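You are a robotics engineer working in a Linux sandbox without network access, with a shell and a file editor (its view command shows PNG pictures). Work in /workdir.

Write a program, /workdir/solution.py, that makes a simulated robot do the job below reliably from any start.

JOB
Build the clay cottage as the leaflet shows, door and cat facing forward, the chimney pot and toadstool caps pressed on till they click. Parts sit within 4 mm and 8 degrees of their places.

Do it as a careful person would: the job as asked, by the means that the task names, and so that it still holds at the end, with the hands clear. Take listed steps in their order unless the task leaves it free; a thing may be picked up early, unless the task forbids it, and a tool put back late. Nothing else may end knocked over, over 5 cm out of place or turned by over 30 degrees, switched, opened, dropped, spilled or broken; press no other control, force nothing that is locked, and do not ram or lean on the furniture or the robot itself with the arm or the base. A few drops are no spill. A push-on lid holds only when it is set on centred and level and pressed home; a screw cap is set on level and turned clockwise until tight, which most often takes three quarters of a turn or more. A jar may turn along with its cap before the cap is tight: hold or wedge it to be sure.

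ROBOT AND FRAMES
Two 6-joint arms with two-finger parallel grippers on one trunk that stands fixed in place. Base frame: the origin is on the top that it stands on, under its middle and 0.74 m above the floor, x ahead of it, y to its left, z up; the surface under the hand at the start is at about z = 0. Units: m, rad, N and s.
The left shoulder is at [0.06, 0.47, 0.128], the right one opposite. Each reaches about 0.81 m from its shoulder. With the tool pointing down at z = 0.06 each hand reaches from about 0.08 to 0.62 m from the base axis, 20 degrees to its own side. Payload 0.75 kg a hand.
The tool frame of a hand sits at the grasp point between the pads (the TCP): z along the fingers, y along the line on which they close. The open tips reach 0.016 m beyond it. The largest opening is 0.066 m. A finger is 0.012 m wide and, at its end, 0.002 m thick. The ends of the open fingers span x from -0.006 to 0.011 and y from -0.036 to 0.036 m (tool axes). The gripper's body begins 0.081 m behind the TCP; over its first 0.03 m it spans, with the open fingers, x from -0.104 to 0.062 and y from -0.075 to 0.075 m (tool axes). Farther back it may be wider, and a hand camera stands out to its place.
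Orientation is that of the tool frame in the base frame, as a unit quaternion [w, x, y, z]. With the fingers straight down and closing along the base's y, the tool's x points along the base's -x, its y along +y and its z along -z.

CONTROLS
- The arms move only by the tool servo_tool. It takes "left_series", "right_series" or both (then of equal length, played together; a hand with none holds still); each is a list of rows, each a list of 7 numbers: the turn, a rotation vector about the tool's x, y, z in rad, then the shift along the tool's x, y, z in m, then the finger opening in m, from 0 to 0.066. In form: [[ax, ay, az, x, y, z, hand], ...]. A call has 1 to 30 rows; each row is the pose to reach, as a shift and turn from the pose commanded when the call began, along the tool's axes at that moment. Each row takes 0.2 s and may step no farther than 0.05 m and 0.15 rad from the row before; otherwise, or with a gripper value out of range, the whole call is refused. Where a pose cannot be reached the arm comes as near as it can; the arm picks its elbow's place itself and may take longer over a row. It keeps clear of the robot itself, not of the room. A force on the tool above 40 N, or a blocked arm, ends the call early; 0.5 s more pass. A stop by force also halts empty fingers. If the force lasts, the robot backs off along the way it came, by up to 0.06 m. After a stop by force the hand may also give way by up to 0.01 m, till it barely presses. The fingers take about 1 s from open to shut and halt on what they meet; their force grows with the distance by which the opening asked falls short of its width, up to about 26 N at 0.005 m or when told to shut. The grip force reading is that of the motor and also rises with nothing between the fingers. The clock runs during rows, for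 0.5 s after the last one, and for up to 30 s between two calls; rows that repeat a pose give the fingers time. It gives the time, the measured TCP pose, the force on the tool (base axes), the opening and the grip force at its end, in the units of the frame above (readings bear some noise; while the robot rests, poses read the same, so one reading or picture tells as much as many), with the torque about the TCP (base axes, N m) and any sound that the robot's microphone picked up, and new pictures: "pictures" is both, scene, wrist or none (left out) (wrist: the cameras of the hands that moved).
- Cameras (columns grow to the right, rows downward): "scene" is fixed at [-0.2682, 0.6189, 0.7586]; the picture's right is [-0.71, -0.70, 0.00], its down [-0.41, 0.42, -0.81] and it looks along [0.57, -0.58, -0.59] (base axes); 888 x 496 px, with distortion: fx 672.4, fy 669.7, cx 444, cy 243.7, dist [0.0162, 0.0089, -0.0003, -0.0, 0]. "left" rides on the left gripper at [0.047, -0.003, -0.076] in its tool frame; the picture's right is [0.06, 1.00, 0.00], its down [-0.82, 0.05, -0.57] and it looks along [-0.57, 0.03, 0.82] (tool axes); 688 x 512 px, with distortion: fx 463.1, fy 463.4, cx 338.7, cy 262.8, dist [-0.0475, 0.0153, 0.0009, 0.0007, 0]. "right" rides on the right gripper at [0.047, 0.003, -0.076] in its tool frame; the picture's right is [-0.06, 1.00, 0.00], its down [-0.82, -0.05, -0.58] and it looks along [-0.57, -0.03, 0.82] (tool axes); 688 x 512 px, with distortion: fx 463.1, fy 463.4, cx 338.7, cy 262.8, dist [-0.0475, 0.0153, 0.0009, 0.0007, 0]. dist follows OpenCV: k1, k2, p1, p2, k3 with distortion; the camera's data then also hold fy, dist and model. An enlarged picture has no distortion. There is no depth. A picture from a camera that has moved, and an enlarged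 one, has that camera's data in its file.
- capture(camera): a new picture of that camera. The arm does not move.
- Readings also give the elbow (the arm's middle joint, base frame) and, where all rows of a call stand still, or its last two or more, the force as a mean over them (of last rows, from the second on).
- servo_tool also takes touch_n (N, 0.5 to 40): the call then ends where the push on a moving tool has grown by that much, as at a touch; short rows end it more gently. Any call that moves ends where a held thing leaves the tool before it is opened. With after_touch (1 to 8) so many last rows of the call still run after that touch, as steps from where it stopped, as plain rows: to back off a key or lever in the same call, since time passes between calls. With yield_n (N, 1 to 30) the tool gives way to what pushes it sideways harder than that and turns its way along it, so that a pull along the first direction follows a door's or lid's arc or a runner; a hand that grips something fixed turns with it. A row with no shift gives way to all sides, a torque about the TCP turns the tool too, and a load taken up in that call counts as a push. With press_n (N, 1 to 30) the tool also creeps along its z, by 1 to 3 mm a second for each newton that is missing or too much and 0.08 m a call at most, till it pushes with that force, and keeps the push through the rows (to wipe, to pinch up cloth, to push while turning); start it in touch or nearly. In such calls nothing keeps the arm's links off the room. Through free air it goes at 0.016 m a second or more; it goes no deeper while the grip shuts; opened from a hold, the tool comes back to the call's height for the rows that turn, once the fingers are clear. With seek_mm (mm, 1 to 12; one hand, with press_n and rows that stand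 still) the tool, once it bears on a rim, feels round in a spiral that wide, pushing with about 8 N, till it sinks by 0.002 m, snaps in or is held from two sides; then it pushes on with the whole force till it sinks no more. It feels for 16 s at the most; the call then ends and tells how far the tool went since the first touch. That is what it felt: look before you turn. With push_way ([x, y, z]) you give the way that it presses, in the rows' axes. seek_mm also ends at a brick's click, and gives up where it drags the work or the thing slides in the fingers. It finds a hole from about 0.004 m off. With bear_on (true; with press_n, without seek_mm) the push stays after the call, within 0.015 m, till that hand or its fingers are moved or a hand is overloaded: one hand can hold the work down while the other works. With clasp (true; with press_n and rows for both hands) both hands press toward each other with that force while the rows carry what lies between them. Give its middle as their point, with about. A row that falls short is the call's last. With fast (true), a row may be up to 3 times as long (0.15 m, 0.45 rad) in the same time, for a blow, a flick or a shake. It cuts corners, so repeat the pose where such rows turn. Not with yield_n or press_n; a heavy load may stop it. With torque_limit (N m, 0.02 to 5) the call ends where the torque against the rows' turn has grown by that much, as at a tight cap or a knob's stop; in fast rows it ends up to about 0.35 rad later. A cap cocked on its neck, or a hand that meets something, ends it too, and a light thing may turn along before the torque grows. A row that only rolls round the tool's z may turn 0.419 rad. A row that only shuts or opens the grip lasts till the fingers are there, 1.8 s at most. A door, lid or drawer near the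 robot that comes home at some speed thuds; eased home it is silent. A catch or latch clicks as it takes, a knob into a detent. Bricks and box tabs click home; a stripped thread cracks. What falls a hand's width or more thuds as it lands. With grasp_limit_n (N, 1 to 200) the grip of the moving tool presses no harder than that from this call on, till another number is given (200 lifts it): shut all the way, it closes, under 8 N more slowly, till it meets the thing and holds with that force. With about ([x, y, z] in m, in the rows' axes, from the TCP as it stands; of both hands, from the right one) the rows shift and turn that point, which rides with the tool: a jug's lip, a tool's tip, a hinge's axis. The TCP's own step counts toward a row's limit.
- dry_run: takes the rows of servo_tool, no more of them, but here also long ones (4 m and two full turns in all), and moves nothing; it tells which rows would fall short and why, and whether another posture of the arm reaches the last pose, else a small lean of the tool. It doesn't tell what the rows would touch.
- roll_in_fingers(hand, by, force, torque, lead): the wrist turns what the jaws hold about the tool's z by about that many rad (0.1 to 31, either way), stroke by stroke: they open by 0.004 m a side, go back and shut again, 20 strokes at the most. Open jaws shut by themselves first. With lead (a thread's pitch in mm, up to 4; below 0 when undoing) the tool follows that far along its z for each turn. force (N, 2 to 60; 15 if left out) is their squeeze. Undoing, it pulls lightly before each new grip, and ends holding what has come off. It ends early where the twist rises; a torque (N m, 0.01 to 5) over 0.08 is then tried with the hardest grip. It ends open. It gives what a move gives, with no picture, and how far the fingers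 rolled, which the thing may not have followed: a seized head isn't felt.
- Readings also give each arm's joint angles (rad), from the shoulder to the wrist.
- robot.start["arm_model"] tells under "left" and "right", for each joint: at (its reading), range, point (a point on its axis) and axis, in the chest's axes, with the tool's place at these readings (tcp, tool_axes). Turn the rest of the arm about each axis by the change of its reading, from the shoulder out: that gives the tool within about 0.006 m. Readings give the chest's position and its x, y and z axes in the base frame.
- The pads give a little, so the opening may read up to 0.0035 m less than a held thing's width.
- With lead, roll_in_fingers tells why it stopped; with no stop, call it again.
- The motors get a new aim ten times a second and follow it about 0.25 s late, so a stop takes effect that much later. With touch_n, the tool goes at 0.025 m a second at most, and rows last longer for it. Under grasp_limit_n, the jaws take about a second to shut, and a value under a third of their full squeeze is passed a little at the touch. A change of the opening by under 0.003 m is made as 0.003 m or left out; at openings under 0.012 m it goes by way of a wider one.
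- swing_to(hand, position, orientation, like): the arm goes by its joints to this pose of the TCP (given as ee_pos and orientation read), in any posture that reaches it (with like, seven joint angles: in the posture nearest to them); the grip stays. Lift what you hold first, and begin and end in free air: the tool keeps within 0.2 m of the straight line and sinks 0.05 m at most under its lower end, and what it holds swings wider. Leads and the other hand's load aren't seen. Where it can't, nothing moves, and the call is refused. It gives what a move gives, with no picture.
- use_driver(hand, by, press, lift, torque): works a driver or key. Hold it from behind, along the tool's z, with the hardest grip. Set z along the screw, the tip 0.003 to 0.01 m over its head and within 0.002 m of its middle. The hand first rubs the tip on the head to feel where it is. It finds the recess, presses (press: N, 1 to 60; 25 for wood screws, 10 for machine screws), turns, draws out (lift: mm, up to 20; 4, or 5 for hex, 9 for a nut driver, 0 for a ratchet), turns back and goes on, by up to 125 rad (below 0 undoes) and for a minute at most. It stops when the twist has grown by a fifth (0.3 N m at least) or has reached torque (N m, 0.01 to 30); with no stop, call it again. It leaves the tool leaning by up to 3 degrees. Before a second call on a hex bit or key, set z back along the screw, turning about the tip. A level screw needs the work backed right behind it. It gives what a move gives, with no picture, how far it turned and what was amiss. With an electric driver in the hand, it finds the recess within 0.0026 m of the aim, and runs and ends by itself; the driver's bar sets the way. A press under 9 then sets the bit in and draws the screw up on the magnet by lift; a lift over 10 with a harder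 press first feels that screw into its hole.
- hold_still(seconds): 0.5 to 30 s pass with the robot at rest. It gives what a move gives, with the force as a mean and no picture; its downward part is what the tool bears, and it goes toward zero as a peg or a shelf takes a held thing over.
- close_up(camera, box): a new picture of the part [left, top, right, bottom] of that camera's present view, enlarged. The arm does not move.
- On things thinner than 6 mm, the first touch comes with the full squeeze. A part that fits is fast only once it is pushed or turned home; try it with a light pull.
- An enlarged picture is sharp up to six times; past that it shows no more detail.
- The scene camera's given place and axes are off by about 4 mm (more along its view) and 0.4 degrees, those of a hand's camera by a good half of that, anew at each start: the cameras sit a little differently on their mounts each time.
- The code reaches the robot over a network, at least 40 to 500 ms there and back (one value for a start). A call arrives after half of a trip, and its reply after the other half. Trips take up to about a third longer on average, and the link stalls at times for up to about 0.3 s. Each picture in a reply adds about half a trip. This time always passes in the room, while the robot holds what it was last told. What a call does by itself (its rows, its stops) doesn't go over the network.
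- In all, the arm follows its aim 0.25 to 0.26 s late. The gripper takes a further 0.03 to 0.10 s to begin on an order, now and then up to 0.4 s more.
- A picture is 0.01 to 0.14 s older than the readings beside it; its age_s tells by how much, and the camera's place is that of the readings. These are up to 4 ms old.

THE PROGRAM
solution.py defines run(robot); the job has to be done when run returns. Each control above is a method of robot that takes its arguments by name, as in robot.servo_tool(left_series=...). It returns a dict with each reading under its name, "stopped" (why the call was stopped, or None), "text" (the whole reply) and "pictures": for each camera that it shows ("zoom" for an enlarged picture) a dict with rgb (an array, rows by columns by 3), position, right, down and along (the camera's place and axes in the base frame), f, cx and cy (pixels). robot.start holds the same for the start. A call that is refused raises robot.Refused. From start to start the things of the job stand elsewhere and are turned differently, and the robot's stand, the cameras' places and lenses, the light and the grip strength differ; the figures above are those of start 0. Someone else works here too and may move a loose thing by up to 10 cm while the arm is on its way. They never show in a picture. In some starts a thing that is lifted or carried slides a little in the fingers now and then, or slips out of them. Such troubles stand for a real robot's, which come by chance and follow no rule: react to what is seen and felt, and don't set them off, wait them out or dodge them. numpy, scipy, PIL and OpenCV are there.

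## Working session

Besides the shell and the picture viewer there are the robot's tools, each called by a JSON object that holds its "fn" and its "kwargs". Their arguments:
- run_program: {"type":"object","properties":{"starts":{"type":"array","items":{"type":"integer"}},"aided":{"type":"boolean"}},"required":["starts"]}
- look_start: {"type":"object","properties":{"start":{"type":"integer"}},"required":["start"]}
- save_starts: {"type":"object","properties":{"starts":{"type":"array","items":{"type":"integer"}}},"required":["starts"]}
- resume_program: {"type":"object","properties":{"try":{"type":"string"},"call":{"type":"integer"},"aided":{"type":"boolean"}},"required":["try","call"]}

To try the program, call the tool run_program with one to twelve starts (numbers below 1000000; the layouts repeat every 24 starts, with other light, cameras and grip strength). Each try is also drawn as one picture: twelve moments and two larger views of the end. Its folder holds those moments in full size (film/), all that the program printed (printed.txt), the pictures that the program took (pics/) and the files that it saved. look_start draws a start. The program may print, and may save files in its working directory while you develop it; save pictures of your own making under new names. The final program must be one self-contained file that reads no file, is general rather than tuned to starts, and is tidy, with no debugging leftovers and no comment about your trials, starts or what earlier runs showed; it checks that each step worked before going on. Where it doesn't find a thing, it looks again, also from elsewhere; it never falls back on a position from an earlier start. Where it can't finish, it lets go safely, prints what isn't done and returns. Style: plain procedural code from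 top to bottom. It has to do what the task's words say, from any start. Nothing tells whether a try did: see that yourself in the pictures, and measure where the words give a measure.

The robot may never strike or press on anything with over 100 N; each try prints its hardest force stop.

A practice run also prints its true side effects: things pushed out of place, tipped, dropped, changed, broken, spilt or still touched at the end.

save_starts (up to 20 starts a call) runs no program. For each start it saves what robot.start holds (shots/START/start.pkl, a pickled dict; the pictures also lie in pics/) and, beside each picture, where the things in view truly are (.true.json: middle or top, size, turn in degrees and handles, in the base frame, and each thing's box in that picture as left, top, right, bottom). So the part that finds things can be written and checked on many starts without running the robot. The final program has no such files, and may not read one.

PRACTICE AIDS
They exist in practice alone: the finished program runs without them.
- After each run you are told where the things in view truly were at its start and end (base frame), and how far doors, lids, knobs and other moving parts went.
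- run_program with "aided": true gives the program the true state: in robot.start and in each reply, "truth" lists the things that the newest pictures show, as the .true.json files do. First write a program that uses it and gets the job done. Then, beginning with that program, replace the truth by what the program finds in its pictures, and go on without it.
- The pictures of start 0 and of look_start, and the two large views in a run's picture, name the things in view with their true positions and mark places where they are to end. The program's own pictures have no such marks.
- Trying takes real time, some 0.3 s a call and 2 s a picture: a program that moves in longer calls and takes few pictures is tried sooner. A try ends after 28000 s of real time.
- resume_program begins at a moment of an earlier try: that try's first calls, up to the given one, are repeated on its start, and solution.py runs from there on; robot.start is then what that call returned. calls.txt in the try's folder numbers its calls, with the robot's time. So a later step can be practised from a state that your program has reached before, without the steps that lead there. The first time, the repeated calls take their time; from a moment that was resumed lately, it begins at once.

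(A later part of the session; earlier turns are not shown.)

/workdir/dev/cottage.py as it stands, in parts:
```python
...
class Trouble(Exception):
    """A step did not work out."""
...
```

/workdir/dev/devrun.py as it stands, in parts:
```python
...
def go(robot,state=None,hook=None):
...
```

```bash
cd /workdir; cat dev/part.py; echo ------; cat dev/devrun.py; echo -----; cat dev/brief.sh; ls runs | tail -12; cat runs/035_start73/log.txt | head -70
```

```text
from devrun import *
import devrun
class Done(Exception): pass
def go(robot,state,steps,hook=None):
    def h(b):
        w=C.work; n=[0]
        def work(*a):
            n[0]+=1
            if n[0]>steps: raise Done
            return w(*a)
        C.work=work
        if hook: hook(b)
    try: devrun.go(robot,state,h)
    except Done: pass
------
import os; os.environ['OMP_NUM_THREADS']=os.environ['OPENBLAS_NUM_THREADS']='1'
import sys; sys.path.insert(0,'/workdir/dev')
from tools import *
cv2.setNumThreads(1)
def go(robot,state=None,hook=None):
    R=Log(robot); B=[]; survey0=C.survey
    def sv(b):
        B.append(b)
        if state:
            old=resume(robot,state); b.arms,b.things=old.arms,old.things; R.base=old.robot.base; note(b,robot.start)
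        C.survey=survey0; instrument(b)
        if hook: hook(b)
        if not state: C.survey(b)
    C.survey=sv
    if state: na=C.new_arm; C.new_arm=lambda side,start: Record(side=side,offsets=np.zeros(6))
    try: C.run(R)
    finally:
        flush(B[0]); pickle.dump(R.calls,open('calls.pkl','wb')); print('calls',len(R.calls),'clock',R.last['clock'])
-----
#!/bin/bash
# brief.sh RUN : short account of each try
for d in /workdir/runs/$1_start*; do echo "== $(basename $d) picks $(grep -c '^  pick' $d/log.txt) seeks $(grep -c SEEK $d/log.txt) misfits $(grep -c 'lower False' $d/log.txt) last: $(grep BRING $d/log.txt | tail -1)"; grep "TROUBLE\|^  find" $d/log.txt | sed 's/ TROUBLE //; s/the //g' | tr '\n' ';' | cut -c1-${2:-500}; echo; grep -v "^Trying\|^inspect" $d/printed.txt | tail -3 | cut -c1-300; done
034_start68
034_start69
034_start70
034_start71
035_start72
035_start73
035_start74
035_start75
035_start76
035_start85
035_start93
035_start94
   snap #2 left
   snap #4 left
   snap #6 left
   snap #8 left
   snap #10 left
   snap #13 right
   snap #15 right
   snap #17 right
   snap #19 right
   snap #21 right
   snap #23 right
   snap #25 right
   snap #27 right
   snap #29 right
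survey [('lawn', [337.0, -112.0], -101), ('rack', [219.0, 142.0], 0), ('stand', [222.0, -338.0], 0), ('roof', [354.0, 253.0], 146), ('leaflet', [564.0, -107.0], 1), ('cap', [440.0, -309.0], -2), ('cap', [435.0, -487.0], 7), ('cat', [24.0, -145.0], 127), ('pot', [297.0, -452.0], 48), ('light', [102.0, 132.0], -5), ('stem', [332.0, -248.0], -6), ('stem', [257.0, -443.0], 6)]
BRING ['light'] #30
 plan light right cost 10.7 grip 20.0 to lawn [-25.  15.   5.] cpu 3.4
  pick light #30 t=39
   snap #33 right
    obs light s0.54 n148 sh0.99 [ 0.8 -0.4 -0.2] [-0.1 -0.   0.1] 
      glide #35 free by [  2.4   5.4 -10.7] miss [-0.1 -0.8  0.3] F [-0.8, -7.7, 1.1] 
      glide #36 free by [  0.5   6.2 -15.4] miss [-0.2 -2.   0.3] F [0.7, -7.7, 1.4] 
      glide #37 free by [  0.5   6.1 -11.6] miss [-0.1 -0.5  0.2] F [-1.7, -6.4, 1.3] 
      glide #39 TOUCH by [0. 0. 8.] miss [-0.5  0.3 -0.5] F [-0.2, 1.2, -3.7] 
      glide #40 free by [ 0.  0. 25.] miss [-0.5 -0.3 -0.9] F [-0.2, 2.2, -4.2] 
   snap #41 right
    load light True w35.9 | 0.43 [ 0.3 -0.   0.1] [-0.1 -0.2  0. ] | 0.44 [ 0.6 -0.1 -0.1] [-0.1 -0.8  0. ]
  put light #41 t=84
   snap #45 right
    load light True w35.9 | 0.46 [ 0.2 -0.1  0.2] [-0.1 -0.2 -0. ] | 0.46 [ 0.4 -0.1  0.1] [-0.1 -0.6 -0. ]
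    obs lawn s0.73 n828 sh0.13 [0.5 0.3 0.3] [ 0.1  0.  -0. ] 
      glide #46 free by [ 0.5  0.  -6. ] miss [-0.6 -0.2  0.4] F [-0.1, 0.4, 2.3] 
      glide #47 free by [  0.6   0.2 -23.8] miss [-0.4  0.4  0.2] F [0.4, -0.3, 2.7] 
   snap #48 right
    load light True w35.9 | 0.48 [ 0.2 -0.1  0.1] [-0.2 -0.1 -0. ] | 0.47 [ 0.3 -0.1  0.1] [-0.1 -0.3 -0. ]
    obs lawn s0.77 n1046 sh0.16 [-0.2  0.3 -0. ] [ 0.  -0.  -0.2] 
      glide #49 free by [ 0.9 -0.4 -5.6] miss [-1.3 -0.1 -0.5] F [-0.3, -0.1, 2.2] 
      glide #50 free by [ 1.3  0.1 -3. ] miss [-0.3  0.3 -0.3] F [0.3, -0.3, 2.4] 
      glide #51 TOUCH by [ 0.3 -0.3 -5.2] miss [-0.   0.   0.6] F [-0.4, 0.3, 2.1] 
      glide #52 TOUCH by [ 0.  -0.  -3.1] miss [ 0.7 -0.3 -0.8] F [0.0, 0.6, 2.6] 
      glide #53 TOUCH by [-0.7  0.3 -1.7] miss [ 0.6 -0.1 -0.8] F [-3.3, -4.4, -0.1] 
   lower True
      glide #55 TOUCH by [-4.9 -1.6 14.1] miss [ 1.  -1.  -0.8] F [2.8, 4.0, -3.0] 
      glide #56 TOUCH by [-11.4  -3.6  32.9] miss [1.3 0.4 0.1] F [1.5, 3.4, -3.1] 
   snap #58 right
    obs lawn s0.78 n1218 sh0.26 [-0.1 -0.3  0.1] [-0.1 -0.1  0.1] 
    part light s0.33 n122 sh0.65 [-0. -0.  0.] [ 0. -0.  0.]
BRING ['log'] #58
 plan log right cost 2.6 grip 0.0 to lawn [-61. -21.   5.] cpu 3.9
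  pick log #58 t=109
   snap #60 right
    obs stand s0.47 n370 sh0.35 [ 0.3 -0.4  0. ] [ 0.  -0.1 -0.1] 
    part log s0.34 n79 sh0.79 [-0.   0.1 -0.1] [-0.  0. -0.]
      glide #62 free by [ -0.2  -0.2 -12.4] miss [-0.2 -0.8 -0.1] F [-0.9, 0.4, 1.4] 
      glide #63 free by [  0.2   0.8 -15.9] miss [-0.2 -0.1 -1. ] F [0.1, 0.7, 1.5] 
      glide #64 free by [  0.2   0.1 -11. ] miss [0.7 0.  0.1] F [-0.1, 0.1, 3.0] 
      glide #66 TOUCH by [ 0.  0. 19.] miss [0.2 0.4 0.7] F [0.4, 0.2, -3.5] 
      glide #67 free by [ 0.  0. 25.] miss [ 0.8 -0.9 -0.2] F [0.0, 1.1, -3.2] 
   snap #68 right
    load log True w12.5 | 0.38 [-0.1  0.5  0. ] [ 0.6  0.  -0. ] | 0.37 [-0.2  0.4  0.2] [ 0.5 -0.1 -0. ]
  put log #68 t=128
   snap #72 right
    load log True w12.5 | 0.65 [-0.2 -0.6 -0. ] [-0.6  0.   0. ] | 0.64 [-0.2 -0.5  0.1] [-0.6 -0.   0. ]
    obs lawn s0.75 n708 sh0.19 [0.  0.5 0. ] [ 0.1 -0.1  0. ] 
      glide #73 free by [-0.9  0.4 -6. ] miss [-0.5  0.5 -0.2] F [-5.2, -7.8, -1.1] 
      glide #74 free by [  0.5  -0.5 -26.7] miss [-0.1  0.3  1. ] F [0.2, 0.8, 3.4] 
   snap #75 right
    load log True w12.5 | 0.63 [-0.2 -0.5 -0. ] [-0.5  0.   0. ] | 0.63 [-0.2 -0.5  0.1] [-0.5 -0.1  0. ]
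    obs lawn s0.74 n798 sh0.16 [-0.   0.1 -0.1] [ 0.   0.2 -0. ] 
      glide #76 free by [ 0.3 -0.2 -6.3] miss [-0.1  0.5  1. ] F [0.5, 0.3, 2.7] 
```

```bash
cd /workdir; grep -n "BRING\|^  put\|^  pick" runs/035_start73/log.txt | cut -c1-100; ls runs/035_start73/st | sort -n | tr '\n' ' '; sed -n 1,200p dev/tools.py | cut -c1-220
```

```text
16:BRING ['light'] #30
18:  pick light #30 t=39
28:  put light #41 t=84
48:BRING ['log'] #58
50:  pick log #58 t=109
61:  put log #68 t=128
88:BRING ['log'] #92
90:  pick log #92 t=165
101:  put log #102 t=183
122:BRING ['log'] #118
124:  pick log #118 t=208
135:  put log #128 t=225
156:BRING ['log'] #146
158:  pick log #146 t=252
169:  put log #156 t=269
191:BRING ['door'] #173
193:  pick door #173 t=296
206:  put door #185 t=315
232:BRING ['wall'] #207
234:  pick wall #207 t=348
245:  put wall #218 t=367
269:BRING ['wall'] #237
271:  pick wall #237 t=394
282:  put wall #248 t=413
305:BRING ['wall'] #268
307:  pick wall #268 t=443
320:  put wall #281 t=464
354:BRING ['wall'] #310
356:  pick wall #310 t=510
367:  put wall #320 t=526
391:BRING ['wall'] #339
393:  pick wall #339 t=555
404:  put wall #350 t=574
451:BRING ['roof'] #373
456:  pick roof #376 t=614
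466:  put roof #386 t=630
483:BRING ['roof'] #401
487:  pick roof #405 t=660
497:  put roof #415 t=674
521:BRING ['pot'] #438
526:  pick pot #443 t=714
540:  put pot #457 t=738
565:BRING ['pot'] #475
612:BRING ['stem'] #493
614:  pick stem #493 t=799
624:  put stem #503 t=820
645:BRING ['stem'] #520
647:  pick stem #520 t=846
657:  put stem #531 t=872
678:BRING ['cap'] #548
680:  pick cap #548 t=898
690:  put cap #558 t=917
710:BRING ['cap'] #571
728:BRING ['cap'] #585
730:  pick cap #585 t=965
740:  put cap #595 t=984
760:BRING ['cap'] #609
779:BRING ['cat'] #624
784:  pick cat #627 t=1036
794:  put cat #637 t=1050
821:BRING ['fence'] #659
823:  pick fence #659 t=1085
834:  put fence #671 t=1105
855:BRING ['fence'] #687
857:  pick fence #687 t=1130
868:  put fence #699 t=1150
30.pkl 58.pkl 92.pkl 118.pkl 146.pkl 173.pkl 207.pkl 237.pkl 268.pkl 310.pkl 339.pkl 373.pkl 401.pkl 438.pkl 475.pkl 493.pkl 520.pkl 548.pkl 571.pkl 585.pkl 609.pkl 624.pkl 659.pkl 687.pkl import sys,pickle,glob,json,time; sys.path.insert(0,'/workdir/dev')
import cottage as C
from cottage import *
np.set_printoptions(linewidth=220,precision=2,suppress=True)
def draw(view,items,scale=1,box=None,others=()):
    im=np.clip(view.rgb,0,255).astype(np.uint8)[:,:,::-1].copy(); x0,y0=(box or (0,0))[:2]
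    if box: im=im[box[1]:box[3],box[0]:box[2]]
    im=cv2.resize(im,None,fx=scale,fy=scale,interpolation=cv2.INTER_CUBIC if scale>1 else cv2.INTER_AREA)
    for i,(X,m) in enumerate(items):
        o=outline(view,X,m,[it for j,it in enumerate(items) if j!=i]+list(others),spacing=5/scale)
        for u,s in zip((project(view,apply(X,o.points))-[x0,y0]+.5)*scale-.5,o.inner): cv2.circle(im,tuple(np.int32(u.clip(-1e4,1e4)*16)),10,(255,255,0) if s else (255,0,255),-1,cv2.LINE_AA,4)
    return im
def overlay(bench,view,scale=1,box=None): return draw(view,[(inv(view.pose)@pose_of(t),shape_of(bench,t)) for t in bench.things],scale,box)
def sheet(ims,cols,path='/workdir/v/a.png'):
    H,W=max(i.shape[0] for i in ims),max(i.shape[1] for i in ims); ims=[np.pad(i,((0,H-i.shape[0]),(0,W-i.shape[1]),(0,0))) for i in ims]
    while len(ims)%cols: ims.append(ims[0]*0)
    cv2.imwrite(path,np.vstack([np.hstack(ims[i:i+cols]) for i in range(0,len(ims),cols)]))
def heading(p): return np.degrees(np.arctan2(p[1,0],p[0,0]) if abs(p[2,2])>.7 else np.arctan2(p[1,2],p[0,2]))
def truth(start):
    out={}
    for f in glob.glob(f'/workdir/shots/{start%24}/pics/*.true.json'):
        for t in json.load(open(f))['things']: out[(t['name'],tuple(t['centre']))]=t
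    return list(out.values())
class Log:
    """robot proxy: records calls"""
    def __init__(s,r): s.r=r; s.start=r.start; s.Refused=r.Refused; s.calls=[]; s.last=r.start; s.base=0
    def __getattr__(s,n):
        f=getattr(s.r,n)
        def g(**k):
            try: r=f(**k)
            except s.Refused as e: s.calls.append((n,k,{'refused':str(e)})); say('   REFUSED #%d'%(len(s.calls)+s.base),n,e); raise
            s.calls.append((n,k,{a:b for a,b in r.items() if a!='pictures'}))
            if 'clock' in r: s.last=r
            if r.get('stopped'): say('   STOPPED #%d'%(len(s.calls)+s.base),n,r['stopped'],r.get('heard'))
            return r
        return g
def mkbench(robot):
    b=Record(robot=Log(robot),arms={s:new_arm(s,robot.start) for s in('left','right')},things=[],clicks=0); note(b,robot.start); return b
def save(bench,path):
    pickle.dump((bench.arms,bench.things,len(bench.robot.calls)),open(path,'wb'))
def mm(x): return (np.asarray(x)*1000).round(2)
def named(b,n): return [t for t in b.things if t.name==n]
# ---- dev logging: wraps module functions
import functools,os
LOG=[]; PICS=[]
def say(*a):
    with open('log.txt','a') as f: print(*a,file=f)
def fs(f): return 'None' if not f else 's%.2f n%d sh%.2f'%(f.score,f.count,f.share)
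def wrap(name,after=None,before=None):
    f=getattr(C,name); f=getattr(f,'orig',f)
    def g(*a,**k):
        x=before(*a,**k) if before else None
        r=f(*a,**k)
        if after: after(r,x,*a,**k)
        return r
    g.orig=f; setattr(C,name,g); globals()[name]=g
def dpose(a,b):
    d=untwist(inv(a)@b); return '%s %s'%((d[:3]*1e3).round(1),np.degrees(d[3:]).round(1))
def instrument(b,pics=True):
    os.makedirs('ov',exist_ok=True); os.makedirs('st',exist_ok=True); n=lambda: len(b.robot.calls)+b.robot.base
    wrap('locate',lambda r,x,bench,view,t,*a: say('    obs',t.name,fs(r),r and dpose(t.local,view.pose@r.seen),a or ''))
    wrap('observe_part',lambda r,x,bench,view,t: say('    part',t.name,fs(r),dpose(x,t.local)),lambda bench,view,t:t.local.copy())
    TR=[]
    wrap('track',lambda r,x,*a,**k:(TR.append(r),TR.__delitem__(slice(0,-12))))
    FL=[]
    wrap('fit_load',lambda r,x,*a:(FL.append(r),FL.__delitem__(slice(0,-30))))
    def ol(r,x,bench,view):
        p=view.arm.load; say('    load',p.name,r,'w%.1f'%(view.arm.opening*1e3),*['| %.2f %s'%(f[0],dpose(p.taken,f[1])) for f in FL[x:]])
    wrap('observe_load',ol,lambda *a:FL.clear() or 0)
    wrap('measure_load',lambda r,x,bench,own,side: say('    SIDE',own.arm.load.name,r,dpose(x,own.arm.load.taken),[round(f[0],2) for f in FL[:1]+FL[-4:]]),lambda bench,own,side:FL.clear() or own.arm.load.taken.copy())
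    wrap('inspect',lambda r,x,bench: say('  INSPECTED',[(p.name,mm(offset(p,p.local)[:3]).round(1).tolist(),round(norm(offset(p,p.local)[3:])/DEG,1)) for p in family(bench,the(bench,'lawn'))[1:] if norm(offset(p,p.local)
    wrap('survey',lambda r,x,bench: say('survey',[(t.name,mm(middle_of(t))[:2].round().tolist(),round(heading(t.local))) for t in b.things if t.holder is None]))
    wrap('check_way_round',lambda r,x,bench,t: say('    WAY',t.name,dpose(x,t.local),[f and round(f.score,2) for f in TR[-1-len(OTHER_WAYS[t.name]):]]),lambda bench,t:t.local.copy())
    def gl(r,x,bench,arm,goal,stride=.02,free=True,**k):
        p=arm.load.local[:3,3] if arm.load else PINCH
        say('      glide #%d'%n(),'free' if free else 'TOUCH','by',(1e3*(apply(goal,p)-apply(x,p))).round(1),'miss',(1e3*miss(arm,goal,p)).round(1),'F',r[arm.side+'_wrist_force'],r['stopped'] or '')
    wrap('glide',gl,lambda bench,arm,*a,**k:arm.local.copy())
    def sn(r,x,bench,arm):
        r.n=n(); say('   snap #%d'%r.n,arm.side); flush(b); PICS.append(r)
    wrap('snap',sn)
    wrap('plan_step',lambda r,x,bench,part,*a: say(' plan',part.name,r[0].arm.side,'cost %.1f'%r[0].cost,'grip',np.degrees(np.arccos(-r[0].grip.tool[2,2])).round(),'to',r[1] and r[1].name,mm(r[2].seat[:3,3]),'cpu %.1f'%(
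    wrap('examine',None,lambda bench,arm: say('  examine #%d'%n()))
    for name in ('pick','put','press','find','centre_roof'): wrap(name,None,lambda bench,part,*a,name=name: say('  %s %s #%d t=%.0f'%(name,part.name,n(),b.robot.last['clock'])))
    wrap('seek',lambda r,x,bench,arm: say('   SEEK',mm(arm.local[:3,3]-x),[l for l in bench.robot.last['text'].split('\n') if 'first touch' in l]),lambda bench,arm:arm.local[:3,3].copy())
    wrap('lower',lambda r,x,*a: say('   lower',r))
    C.print=lambda *a: say(' TROUBLE #%d'%n(),*a[1:]) if a[0].startswith('Trying') else (say(*a),print(*a))
    def br(bench,names): flush(b); save(b,'st/%d.pkl'%n()); say('BRING',[p[1].holds for p in open_places(b,names)[:1]],'#%d'%n())
    wrap('work',None,br)
    def pl(r,x,bench,arm,aims,**k):
        extra=[l for l in r['text'].split('\n') if any(w in l.lower() for w in('click','thud','sound','heard','short','crack','slip'))]
        if extra: say('      TEXT #%d'%n(),extra)
        if sys._getframe(2).f_code.co_name=='press': say('      push #%d'%n(),mm(apply(arm.local,PINCH)),r[arm.side+'_wrist_force'],r[arm.side+'_moment'],r['stopped'] or '')
    wrap('play',pl)
    sight0=C.sight
    def sg(*a):
        try: return sight0(*a)
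        finally: flush(b)
    C.sight=sg
def flush(b):
    while PICS:
        v=PICS.pop()
        if b.things:
            dump((Record(**{**vars(v),'maps':{},'rgb':v.rgb.clip(0,255).astype(np.uint8),'free':v.free.astype(np.uint8)}),b.arms,b.things),'ov/%d.pkl'%v.n)
class P(pickle.Pickler):
    def persistent_id(s,o): return IDS.get(id(o))
class U(pickle.Unpickler):
    def persistent_load(s,k): return KINDS[k[0]] if len(k)==1 else KINDS[k[0]].sockets[k[1]]
IDS={id(k):(n,) for n,k in KINDS.items()}; IDS.update({id(s):(n,i) for n,k in KINDS.items() for i,s in enumerate(k.sockets)})
def dump(o,path):
    with open(path,'wb') as f: P(f).dump(o)
def load(path):
    o=U(open(path,'rb')).load()
    for x in o:
        if isinstance(x,dict):
            for a in x.values(): vars(a).setdefault('failures',[])
    return o
def save(bench,path): dump((bench.arms,bench.things),path)
def resume(robot,path):
    arms,things=load(path)
    for a in arms.values(): a.name='hand'; a.parked=getattr(a,'parked',False); a.trim=a.trim if a.trim.ndim==1 else np.zeros(6)
    for t in things:
        for k,x in dict(floor=0.,known_way_round=False,clicked=t.seat is not None,misfits=[]).items(): vars(t).setdefault(k,x)
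    b=Record(robot=Log(robot),arms=arms,things=things,clicks=0); b.robot.base=int(os.path.basename(path)[:-4]); return b
def loadview(path):
    v,arms,things=load(path); v.rgb=v.rgb.astype(np.float32); v.free=v.free.astype(np.float32); v.shade=0.
    for a in arms.values(): a.parked=getattr(a,'parked',False)
    return Record(arms=arms,things=things),v
```

```bash
cd /workdir; cat > solution.py <<'EOF'
import sys; sys.path.insert(0,'/workdir/dev')
import devrun, cottage as C
def hook(b):
    put=C.put
    def bad(bench,part,holder,place):
        if holder is not None and holder.name=='lawn': raise C.Trouble('injected')
        return put(bench,part,holder,place)
    C.put=bad
def run(robot): devrun.go(robot,'/workdir/runs/035_start73/st/30.pkl',hook)
EOF
```

```text
(no output)
```

{"fn": "resume_program", "kwargs": {"try": "035_start73", "call": 30}}

```text
start 73: the program ran to its end; ended at 1418 s after 666 calls; force stops 0; side effects: none; picture: runs/036_start73/film.png
truly, at the start (base frame, m): cottage lawn middle [0.335, -0.112, 0.008], turned -101.0 degrees; battery tea light middle [0.099, 0.131, 0.018], turned 47.0 degrees; blue door wall middle [0.215, 0.054, 0.039], turned 0.0 degrees; window wall middle [0.215, 0.089, 0.039], turned 0.0 degrees; window wall middle [0.215, 0.123, 0.039], turned 0.0 degrees; window wall middle [0.215, 0.157, 0.039], turned 0.0 degrees; corner log middle [0.196, -0.296, 0.039], turned -90.0 degrees; corner log middle [0.196, -0.34, 0.039], turned -90.0 degrees; corner log middle [0.244, -0.296, 0.039], turned -90.0 degrees; corner log middle [0.244, -0.34, 0.039], turned -90.0 degrees; cottage roof middle [0.35, 0.252, 0.028], turned 146.0 degrees; toadstool stem middle [0.329, -0.249, 0.023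], turned 116.0 degrees; toadstool stem middle [0.256, -0.444, 0.023], turned -103.0 degrees; picket fence middle [0.215, 0.225, 0.024], turned 0.0 degrees; picket fence middle [0.215, 0.191, 0.024], turned 0.0 degrees; cat figure middle [0.021, -0.147, 0.026], turned 128.0 degrees
truly, at the end (base frame, m): cottage lawn middle [0.335, -0.112, 0.008], turned -101.0 degrees; battery tea light middle [0.098, -0.046, 0.018], turned 4.0 degrees; blue door wall middle [0.215, 0.054, 0.039], turned 0.0 degrees; window wall middle [0.215, 0.089, 0.039], turned 0.0 degrees; window wall middle [0.215, 0.123, 0.039], turned 0.0 degrees; window wall middle [0.215, 0.157, 0.039], turned 0.0 degrees; corner log middle [0.196, -0.296, 0.039], turned -90.0 degrees; corner log middle [0.196, -0.34, 0.039], turned -90.0 degrees; corner log middle [0.244, -0.296, 0.039], turned -90.0 degrees; corner log middle [0.244, -0.34, 0.039], turned -90.0 degrees; cottage roof middle [0.35, 0.252, 0.028], turned 146.0 degrees; toadstool stem middle [0.329, -0.249, 0.023], turned 116.0 degrees; toadstool stem middle [0.256, -0.444, 0.023], turned -103.0 degrees; picket fence middle [0.215, 0.225, 0.024], turned 0.0 degrees; picket fence middle [0.215, 0.191, 0.024], turned 0.0 degrees; cat figure middle [0.021, -0.147, 0.026], turned 128.0 degrees
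Stopping, because the tries are used up
Not done: door, wall, wall, wall, fence, fence, log, log, log, log, roof, cap, cap, cat, pot, light, stem, stem
calls 666 clock 1418.1
```

```bash
cd /workdir; tail -40 runs/036_start73/log.txt | cut -c1-150; cat > solution.py <<'EOF'
import sys; sys.path.insert(0,'/workdir/dev')
import devrun, cottage as C
def hook(b):
    def bad(bench,part,holder,place): raise C.Trouble('injected')
    C.put=bad
def run(robot): devrun.go(robot,'/workdir/runs/035_start73/st/58.pkl',hook)
EOF
```

```text
      glide #668 TOUCH by [ 0.  0. 45.] miss [-0.4  0.6  0.2] F [0.4, 2.5, -2.4] 
BRING ['light'] #668
 plan light right cost 3.8 grip 0.0 to lawn [-25.  15.   5.] cpu 0.2
 TROUBLE #668 injected
      glide #669 TOUCH by [ 0.  0. 45.] miss [0.2 0.7 0.2] F [0.2, 1.3, -3.8] 
Stopping, because the tries are used up
Not done: door, wall, wall, wall, fence, fence, log, log, log, log, roof, cap, cap, cat, pot, light, stem, stem
      glide #670 TOUCH by [ 0.  0. 45.] miss [0.2 0.1 0.5] F [-0.1, 0.7, -2.6] 
  put light #670 t=1379
   snap #672 right
    load light False w35.6 | 0.18 [-0.6 -0.  -1.5] [ 0.  -0.8  0. ] | 0.46 [ 0.1 -0.1 -4.6] [-0.1  0.6  0. ]
  put light #672 t=1382
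   snap #674 right
    load light True w35.6 | 0.42 [-0.4  0.  -3.1] [ 0.  -0.1  0. ] | 0.55 [ 0.1 -0.1 -4.1] [-0.1  0.1 -0. ]
      glide #675 free by [-0.   0.5 -6. ] miss [0.1 0.3 0.4] F [0.1, 0.9, 2.1] 
      glide #676 free by [ -0.1  -0.3 -19.6] miss [ 0.8 -0.8  0.3] F [0.0, 0.1, 1.9] 
   snap #677 right
    load light False w35.6 | 0.34 [-0.4  0.  -2.9] [ 0.  -0.3  0. ] | 0.56 [ 0.1 -0.1 -4.2] [-0.1  0.2 -0. ]
  put light #677 t=1390
   snap #679 right
    load light True w35.6 | 0.43 [-0.3 -0.  -3.2] [-0.1  0.   0. ] | 0.56 [ 0.1 -0.1 -4.1] [-0.1  0.2 -0. ]
      glide #680 free by [-2.1  1.  -6. ] miss [ 0.8 -1.   0.2] F [0.5, 0.5, 2.3] 
      glide #681 free by [ -0.8   1.  -23. ] miss [0.1 0.2 0.5] F [-0.5, 0.7, 2.6] 
   snap #682 right
    load light False w35.6 | 0.20 [-0.6 -0.1 -1.7] [ 0.  -0.6 -0. ] | 0.53 [ 0.1 -0.1 -4.2] [-0.1  0.3 -0. ]
  put light #682 t=1396
   snap #684 right
    load light True w35.6 | 0.17 [-0.7  0.1 -1.4] [ 0.1 -0.7  0. ] | 0.40 [ 0.1 -0.  -4.4] [-0.   0.6  0. ]
      glide #685 free by [-0.1 -0.1 -6. ] miss [-1.3  0.2  0.1] F [0.8, -0.3, 2.4] 
      glide #686 free by [  1.3  -0.2 -25.3] miss [-0.1 -0.2  0.8] F [-0.7, 0.7, 3.2] 
   snap #687 right
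    load light True w35.6 | 0.22 [-0.6  0.1 -1.7] [ 0.2 -0.8  0. ] | 0.47 [ 0.1 -0.  -4.5] [-0.   0.6  0. ]
      glide #688 free by [ 0.2  0.5 -5.9] miss [-0.  -0.4  0.1] F [0.4, 0.7, 2.1] 
      glide #689 free by [ 0.   0.4 -3.6] miss [ 0.  -0.4  0.2] F [-0.8, 0.5, 5.7] 
      glide #690 TOUCH by [-0.   0.4 -3.2] miss [-0.1  0.9  2.9] F [-0.1, 0.4, 13.1] 
   lower True
      glide #692 TOUCH by [ 0.3 -0.1 15. ] miss [ 0.3 -0.1 -2.3] F [-0.2, 0.4, -3.8] 
      glide #693 TOUCH by [ 0.6 -0.5 35. ] miss [ 0.7 -0.5 -0.2] F [0.5, 0.1, -3.5] 
   snap #695 right
    obs light s0.53 n136 sh1.00 [ 0.1  0.4 -0.3] [-0.  -0.1  0. ] 
```

{"fn": "resume_program", "kwargs": {"try": "035_start73", "call": 58}}

```text
start 73: the program ran to its end; ended at 150 s after 19 calls; force stops 0; side effects: none; picture: runs/037_start73/film.png
truly, at the start (base frame, m): cottage lawn middle [0.335, -0.112, 0.008], turned -101.0 degrees; battery tea light middle [0.099, 0.131, 0.018], turned 47.0 degrees; blue door wall middle [0.215, 0.054, 0.039], turned 0.0 degrees; window wall middle [0.215, 0.089, 0.039], turned 0.0 degrees; window wall middle [0.215, 0.123, 0.039], turned 0.0 degrees; window wall middle [0.215, 0.157, 0.039], turned 0.0 degrees; corner log middle [0.196, -0.296, 0.039], turned -90.0 degrees; corner log middle [0.196, -0.34, 0.039], turned -90.0 degrees; corner log middle [0.244, -0.296, 0.039], turned -90.0 degrees; corner log middle [0.244, -0.34, 0.039], turned -90.0 degrees; cottage roof middle [0.35, 0.252, 0.028], turned 146.0 degrees; toadstool stem middle [0.329, -0.249, 0.023], turned 116.0 degrees; toadstool stem middle [0.256, -0.444, 0.023], turned -103.0 degrees; picket fence middle [0.215, 0.225, 0.024], turned 0.0 degrees; picket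 fence middle [0.215, 0.191, 0.024], turned 0.0 degrees; cat figure middle [0.021, -0.147, 0.026], turned 128.0 degrees
truly, at the end (base frame, m): cottage lawn middle [0.335, -0.112, 0.008], turned -101.0 degrees; battery tea light middle [0.355, -0.091, 0.023], turned -17.0 degrees; blue door wall middle [0.215, 0.054, 0.039], turned 0.0 degrees; window wall middle [0.215, 0.089, 0.039], turned 0.0 degrees; window wall middle [0.215, 0.123, 0.039], turned 0.0 degrees; window wall middle [0.215, 0.157, 0.039], turned 0.0 degrees; corner log middle [0.196, -0.296, 0.039], turned -90.0 degrees; corner log middle [0.186, -0.05, 0.034], turned -107.0 degrees; corner log middle [0.244, -0.296, 0.039], turned -90.0 degrees; corner log middle [0.244, -0.34, 0.039], turned -90.0 degrees; cottage roof middle [0.35, 0.252, 0.028], turned 146.0 degrees; toadstool stem middle [0.329, -0.249, 0.023], turned 116.0 degrees; toadstool stem middle [0.256, -0.444, 0.023], turned -103.0 degrees; picket fence middle [0.215, 0.225, 0.024], turned 0.0 degrees; picket fence middle [0.215, 0.191, 0.024], turned 0.0 degrees; cat figure middle [0.021, -0.147, 0.026], turned 128.0 degrees
Stopping, because injected
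Not done: door, wall, wall, wall, fence, fence, log, log, log, log, roof, cap, cap, cat, pot, stem, stem
calls 19 clock 150.3
```

```bash
cd /workdir; cp dev/stub.py solution.py; cat solution.py
```

```text
import sys; sys.path.insert(0,'/workdir/dev')
import devrun
def run(robot): devrun.go(robot)
```

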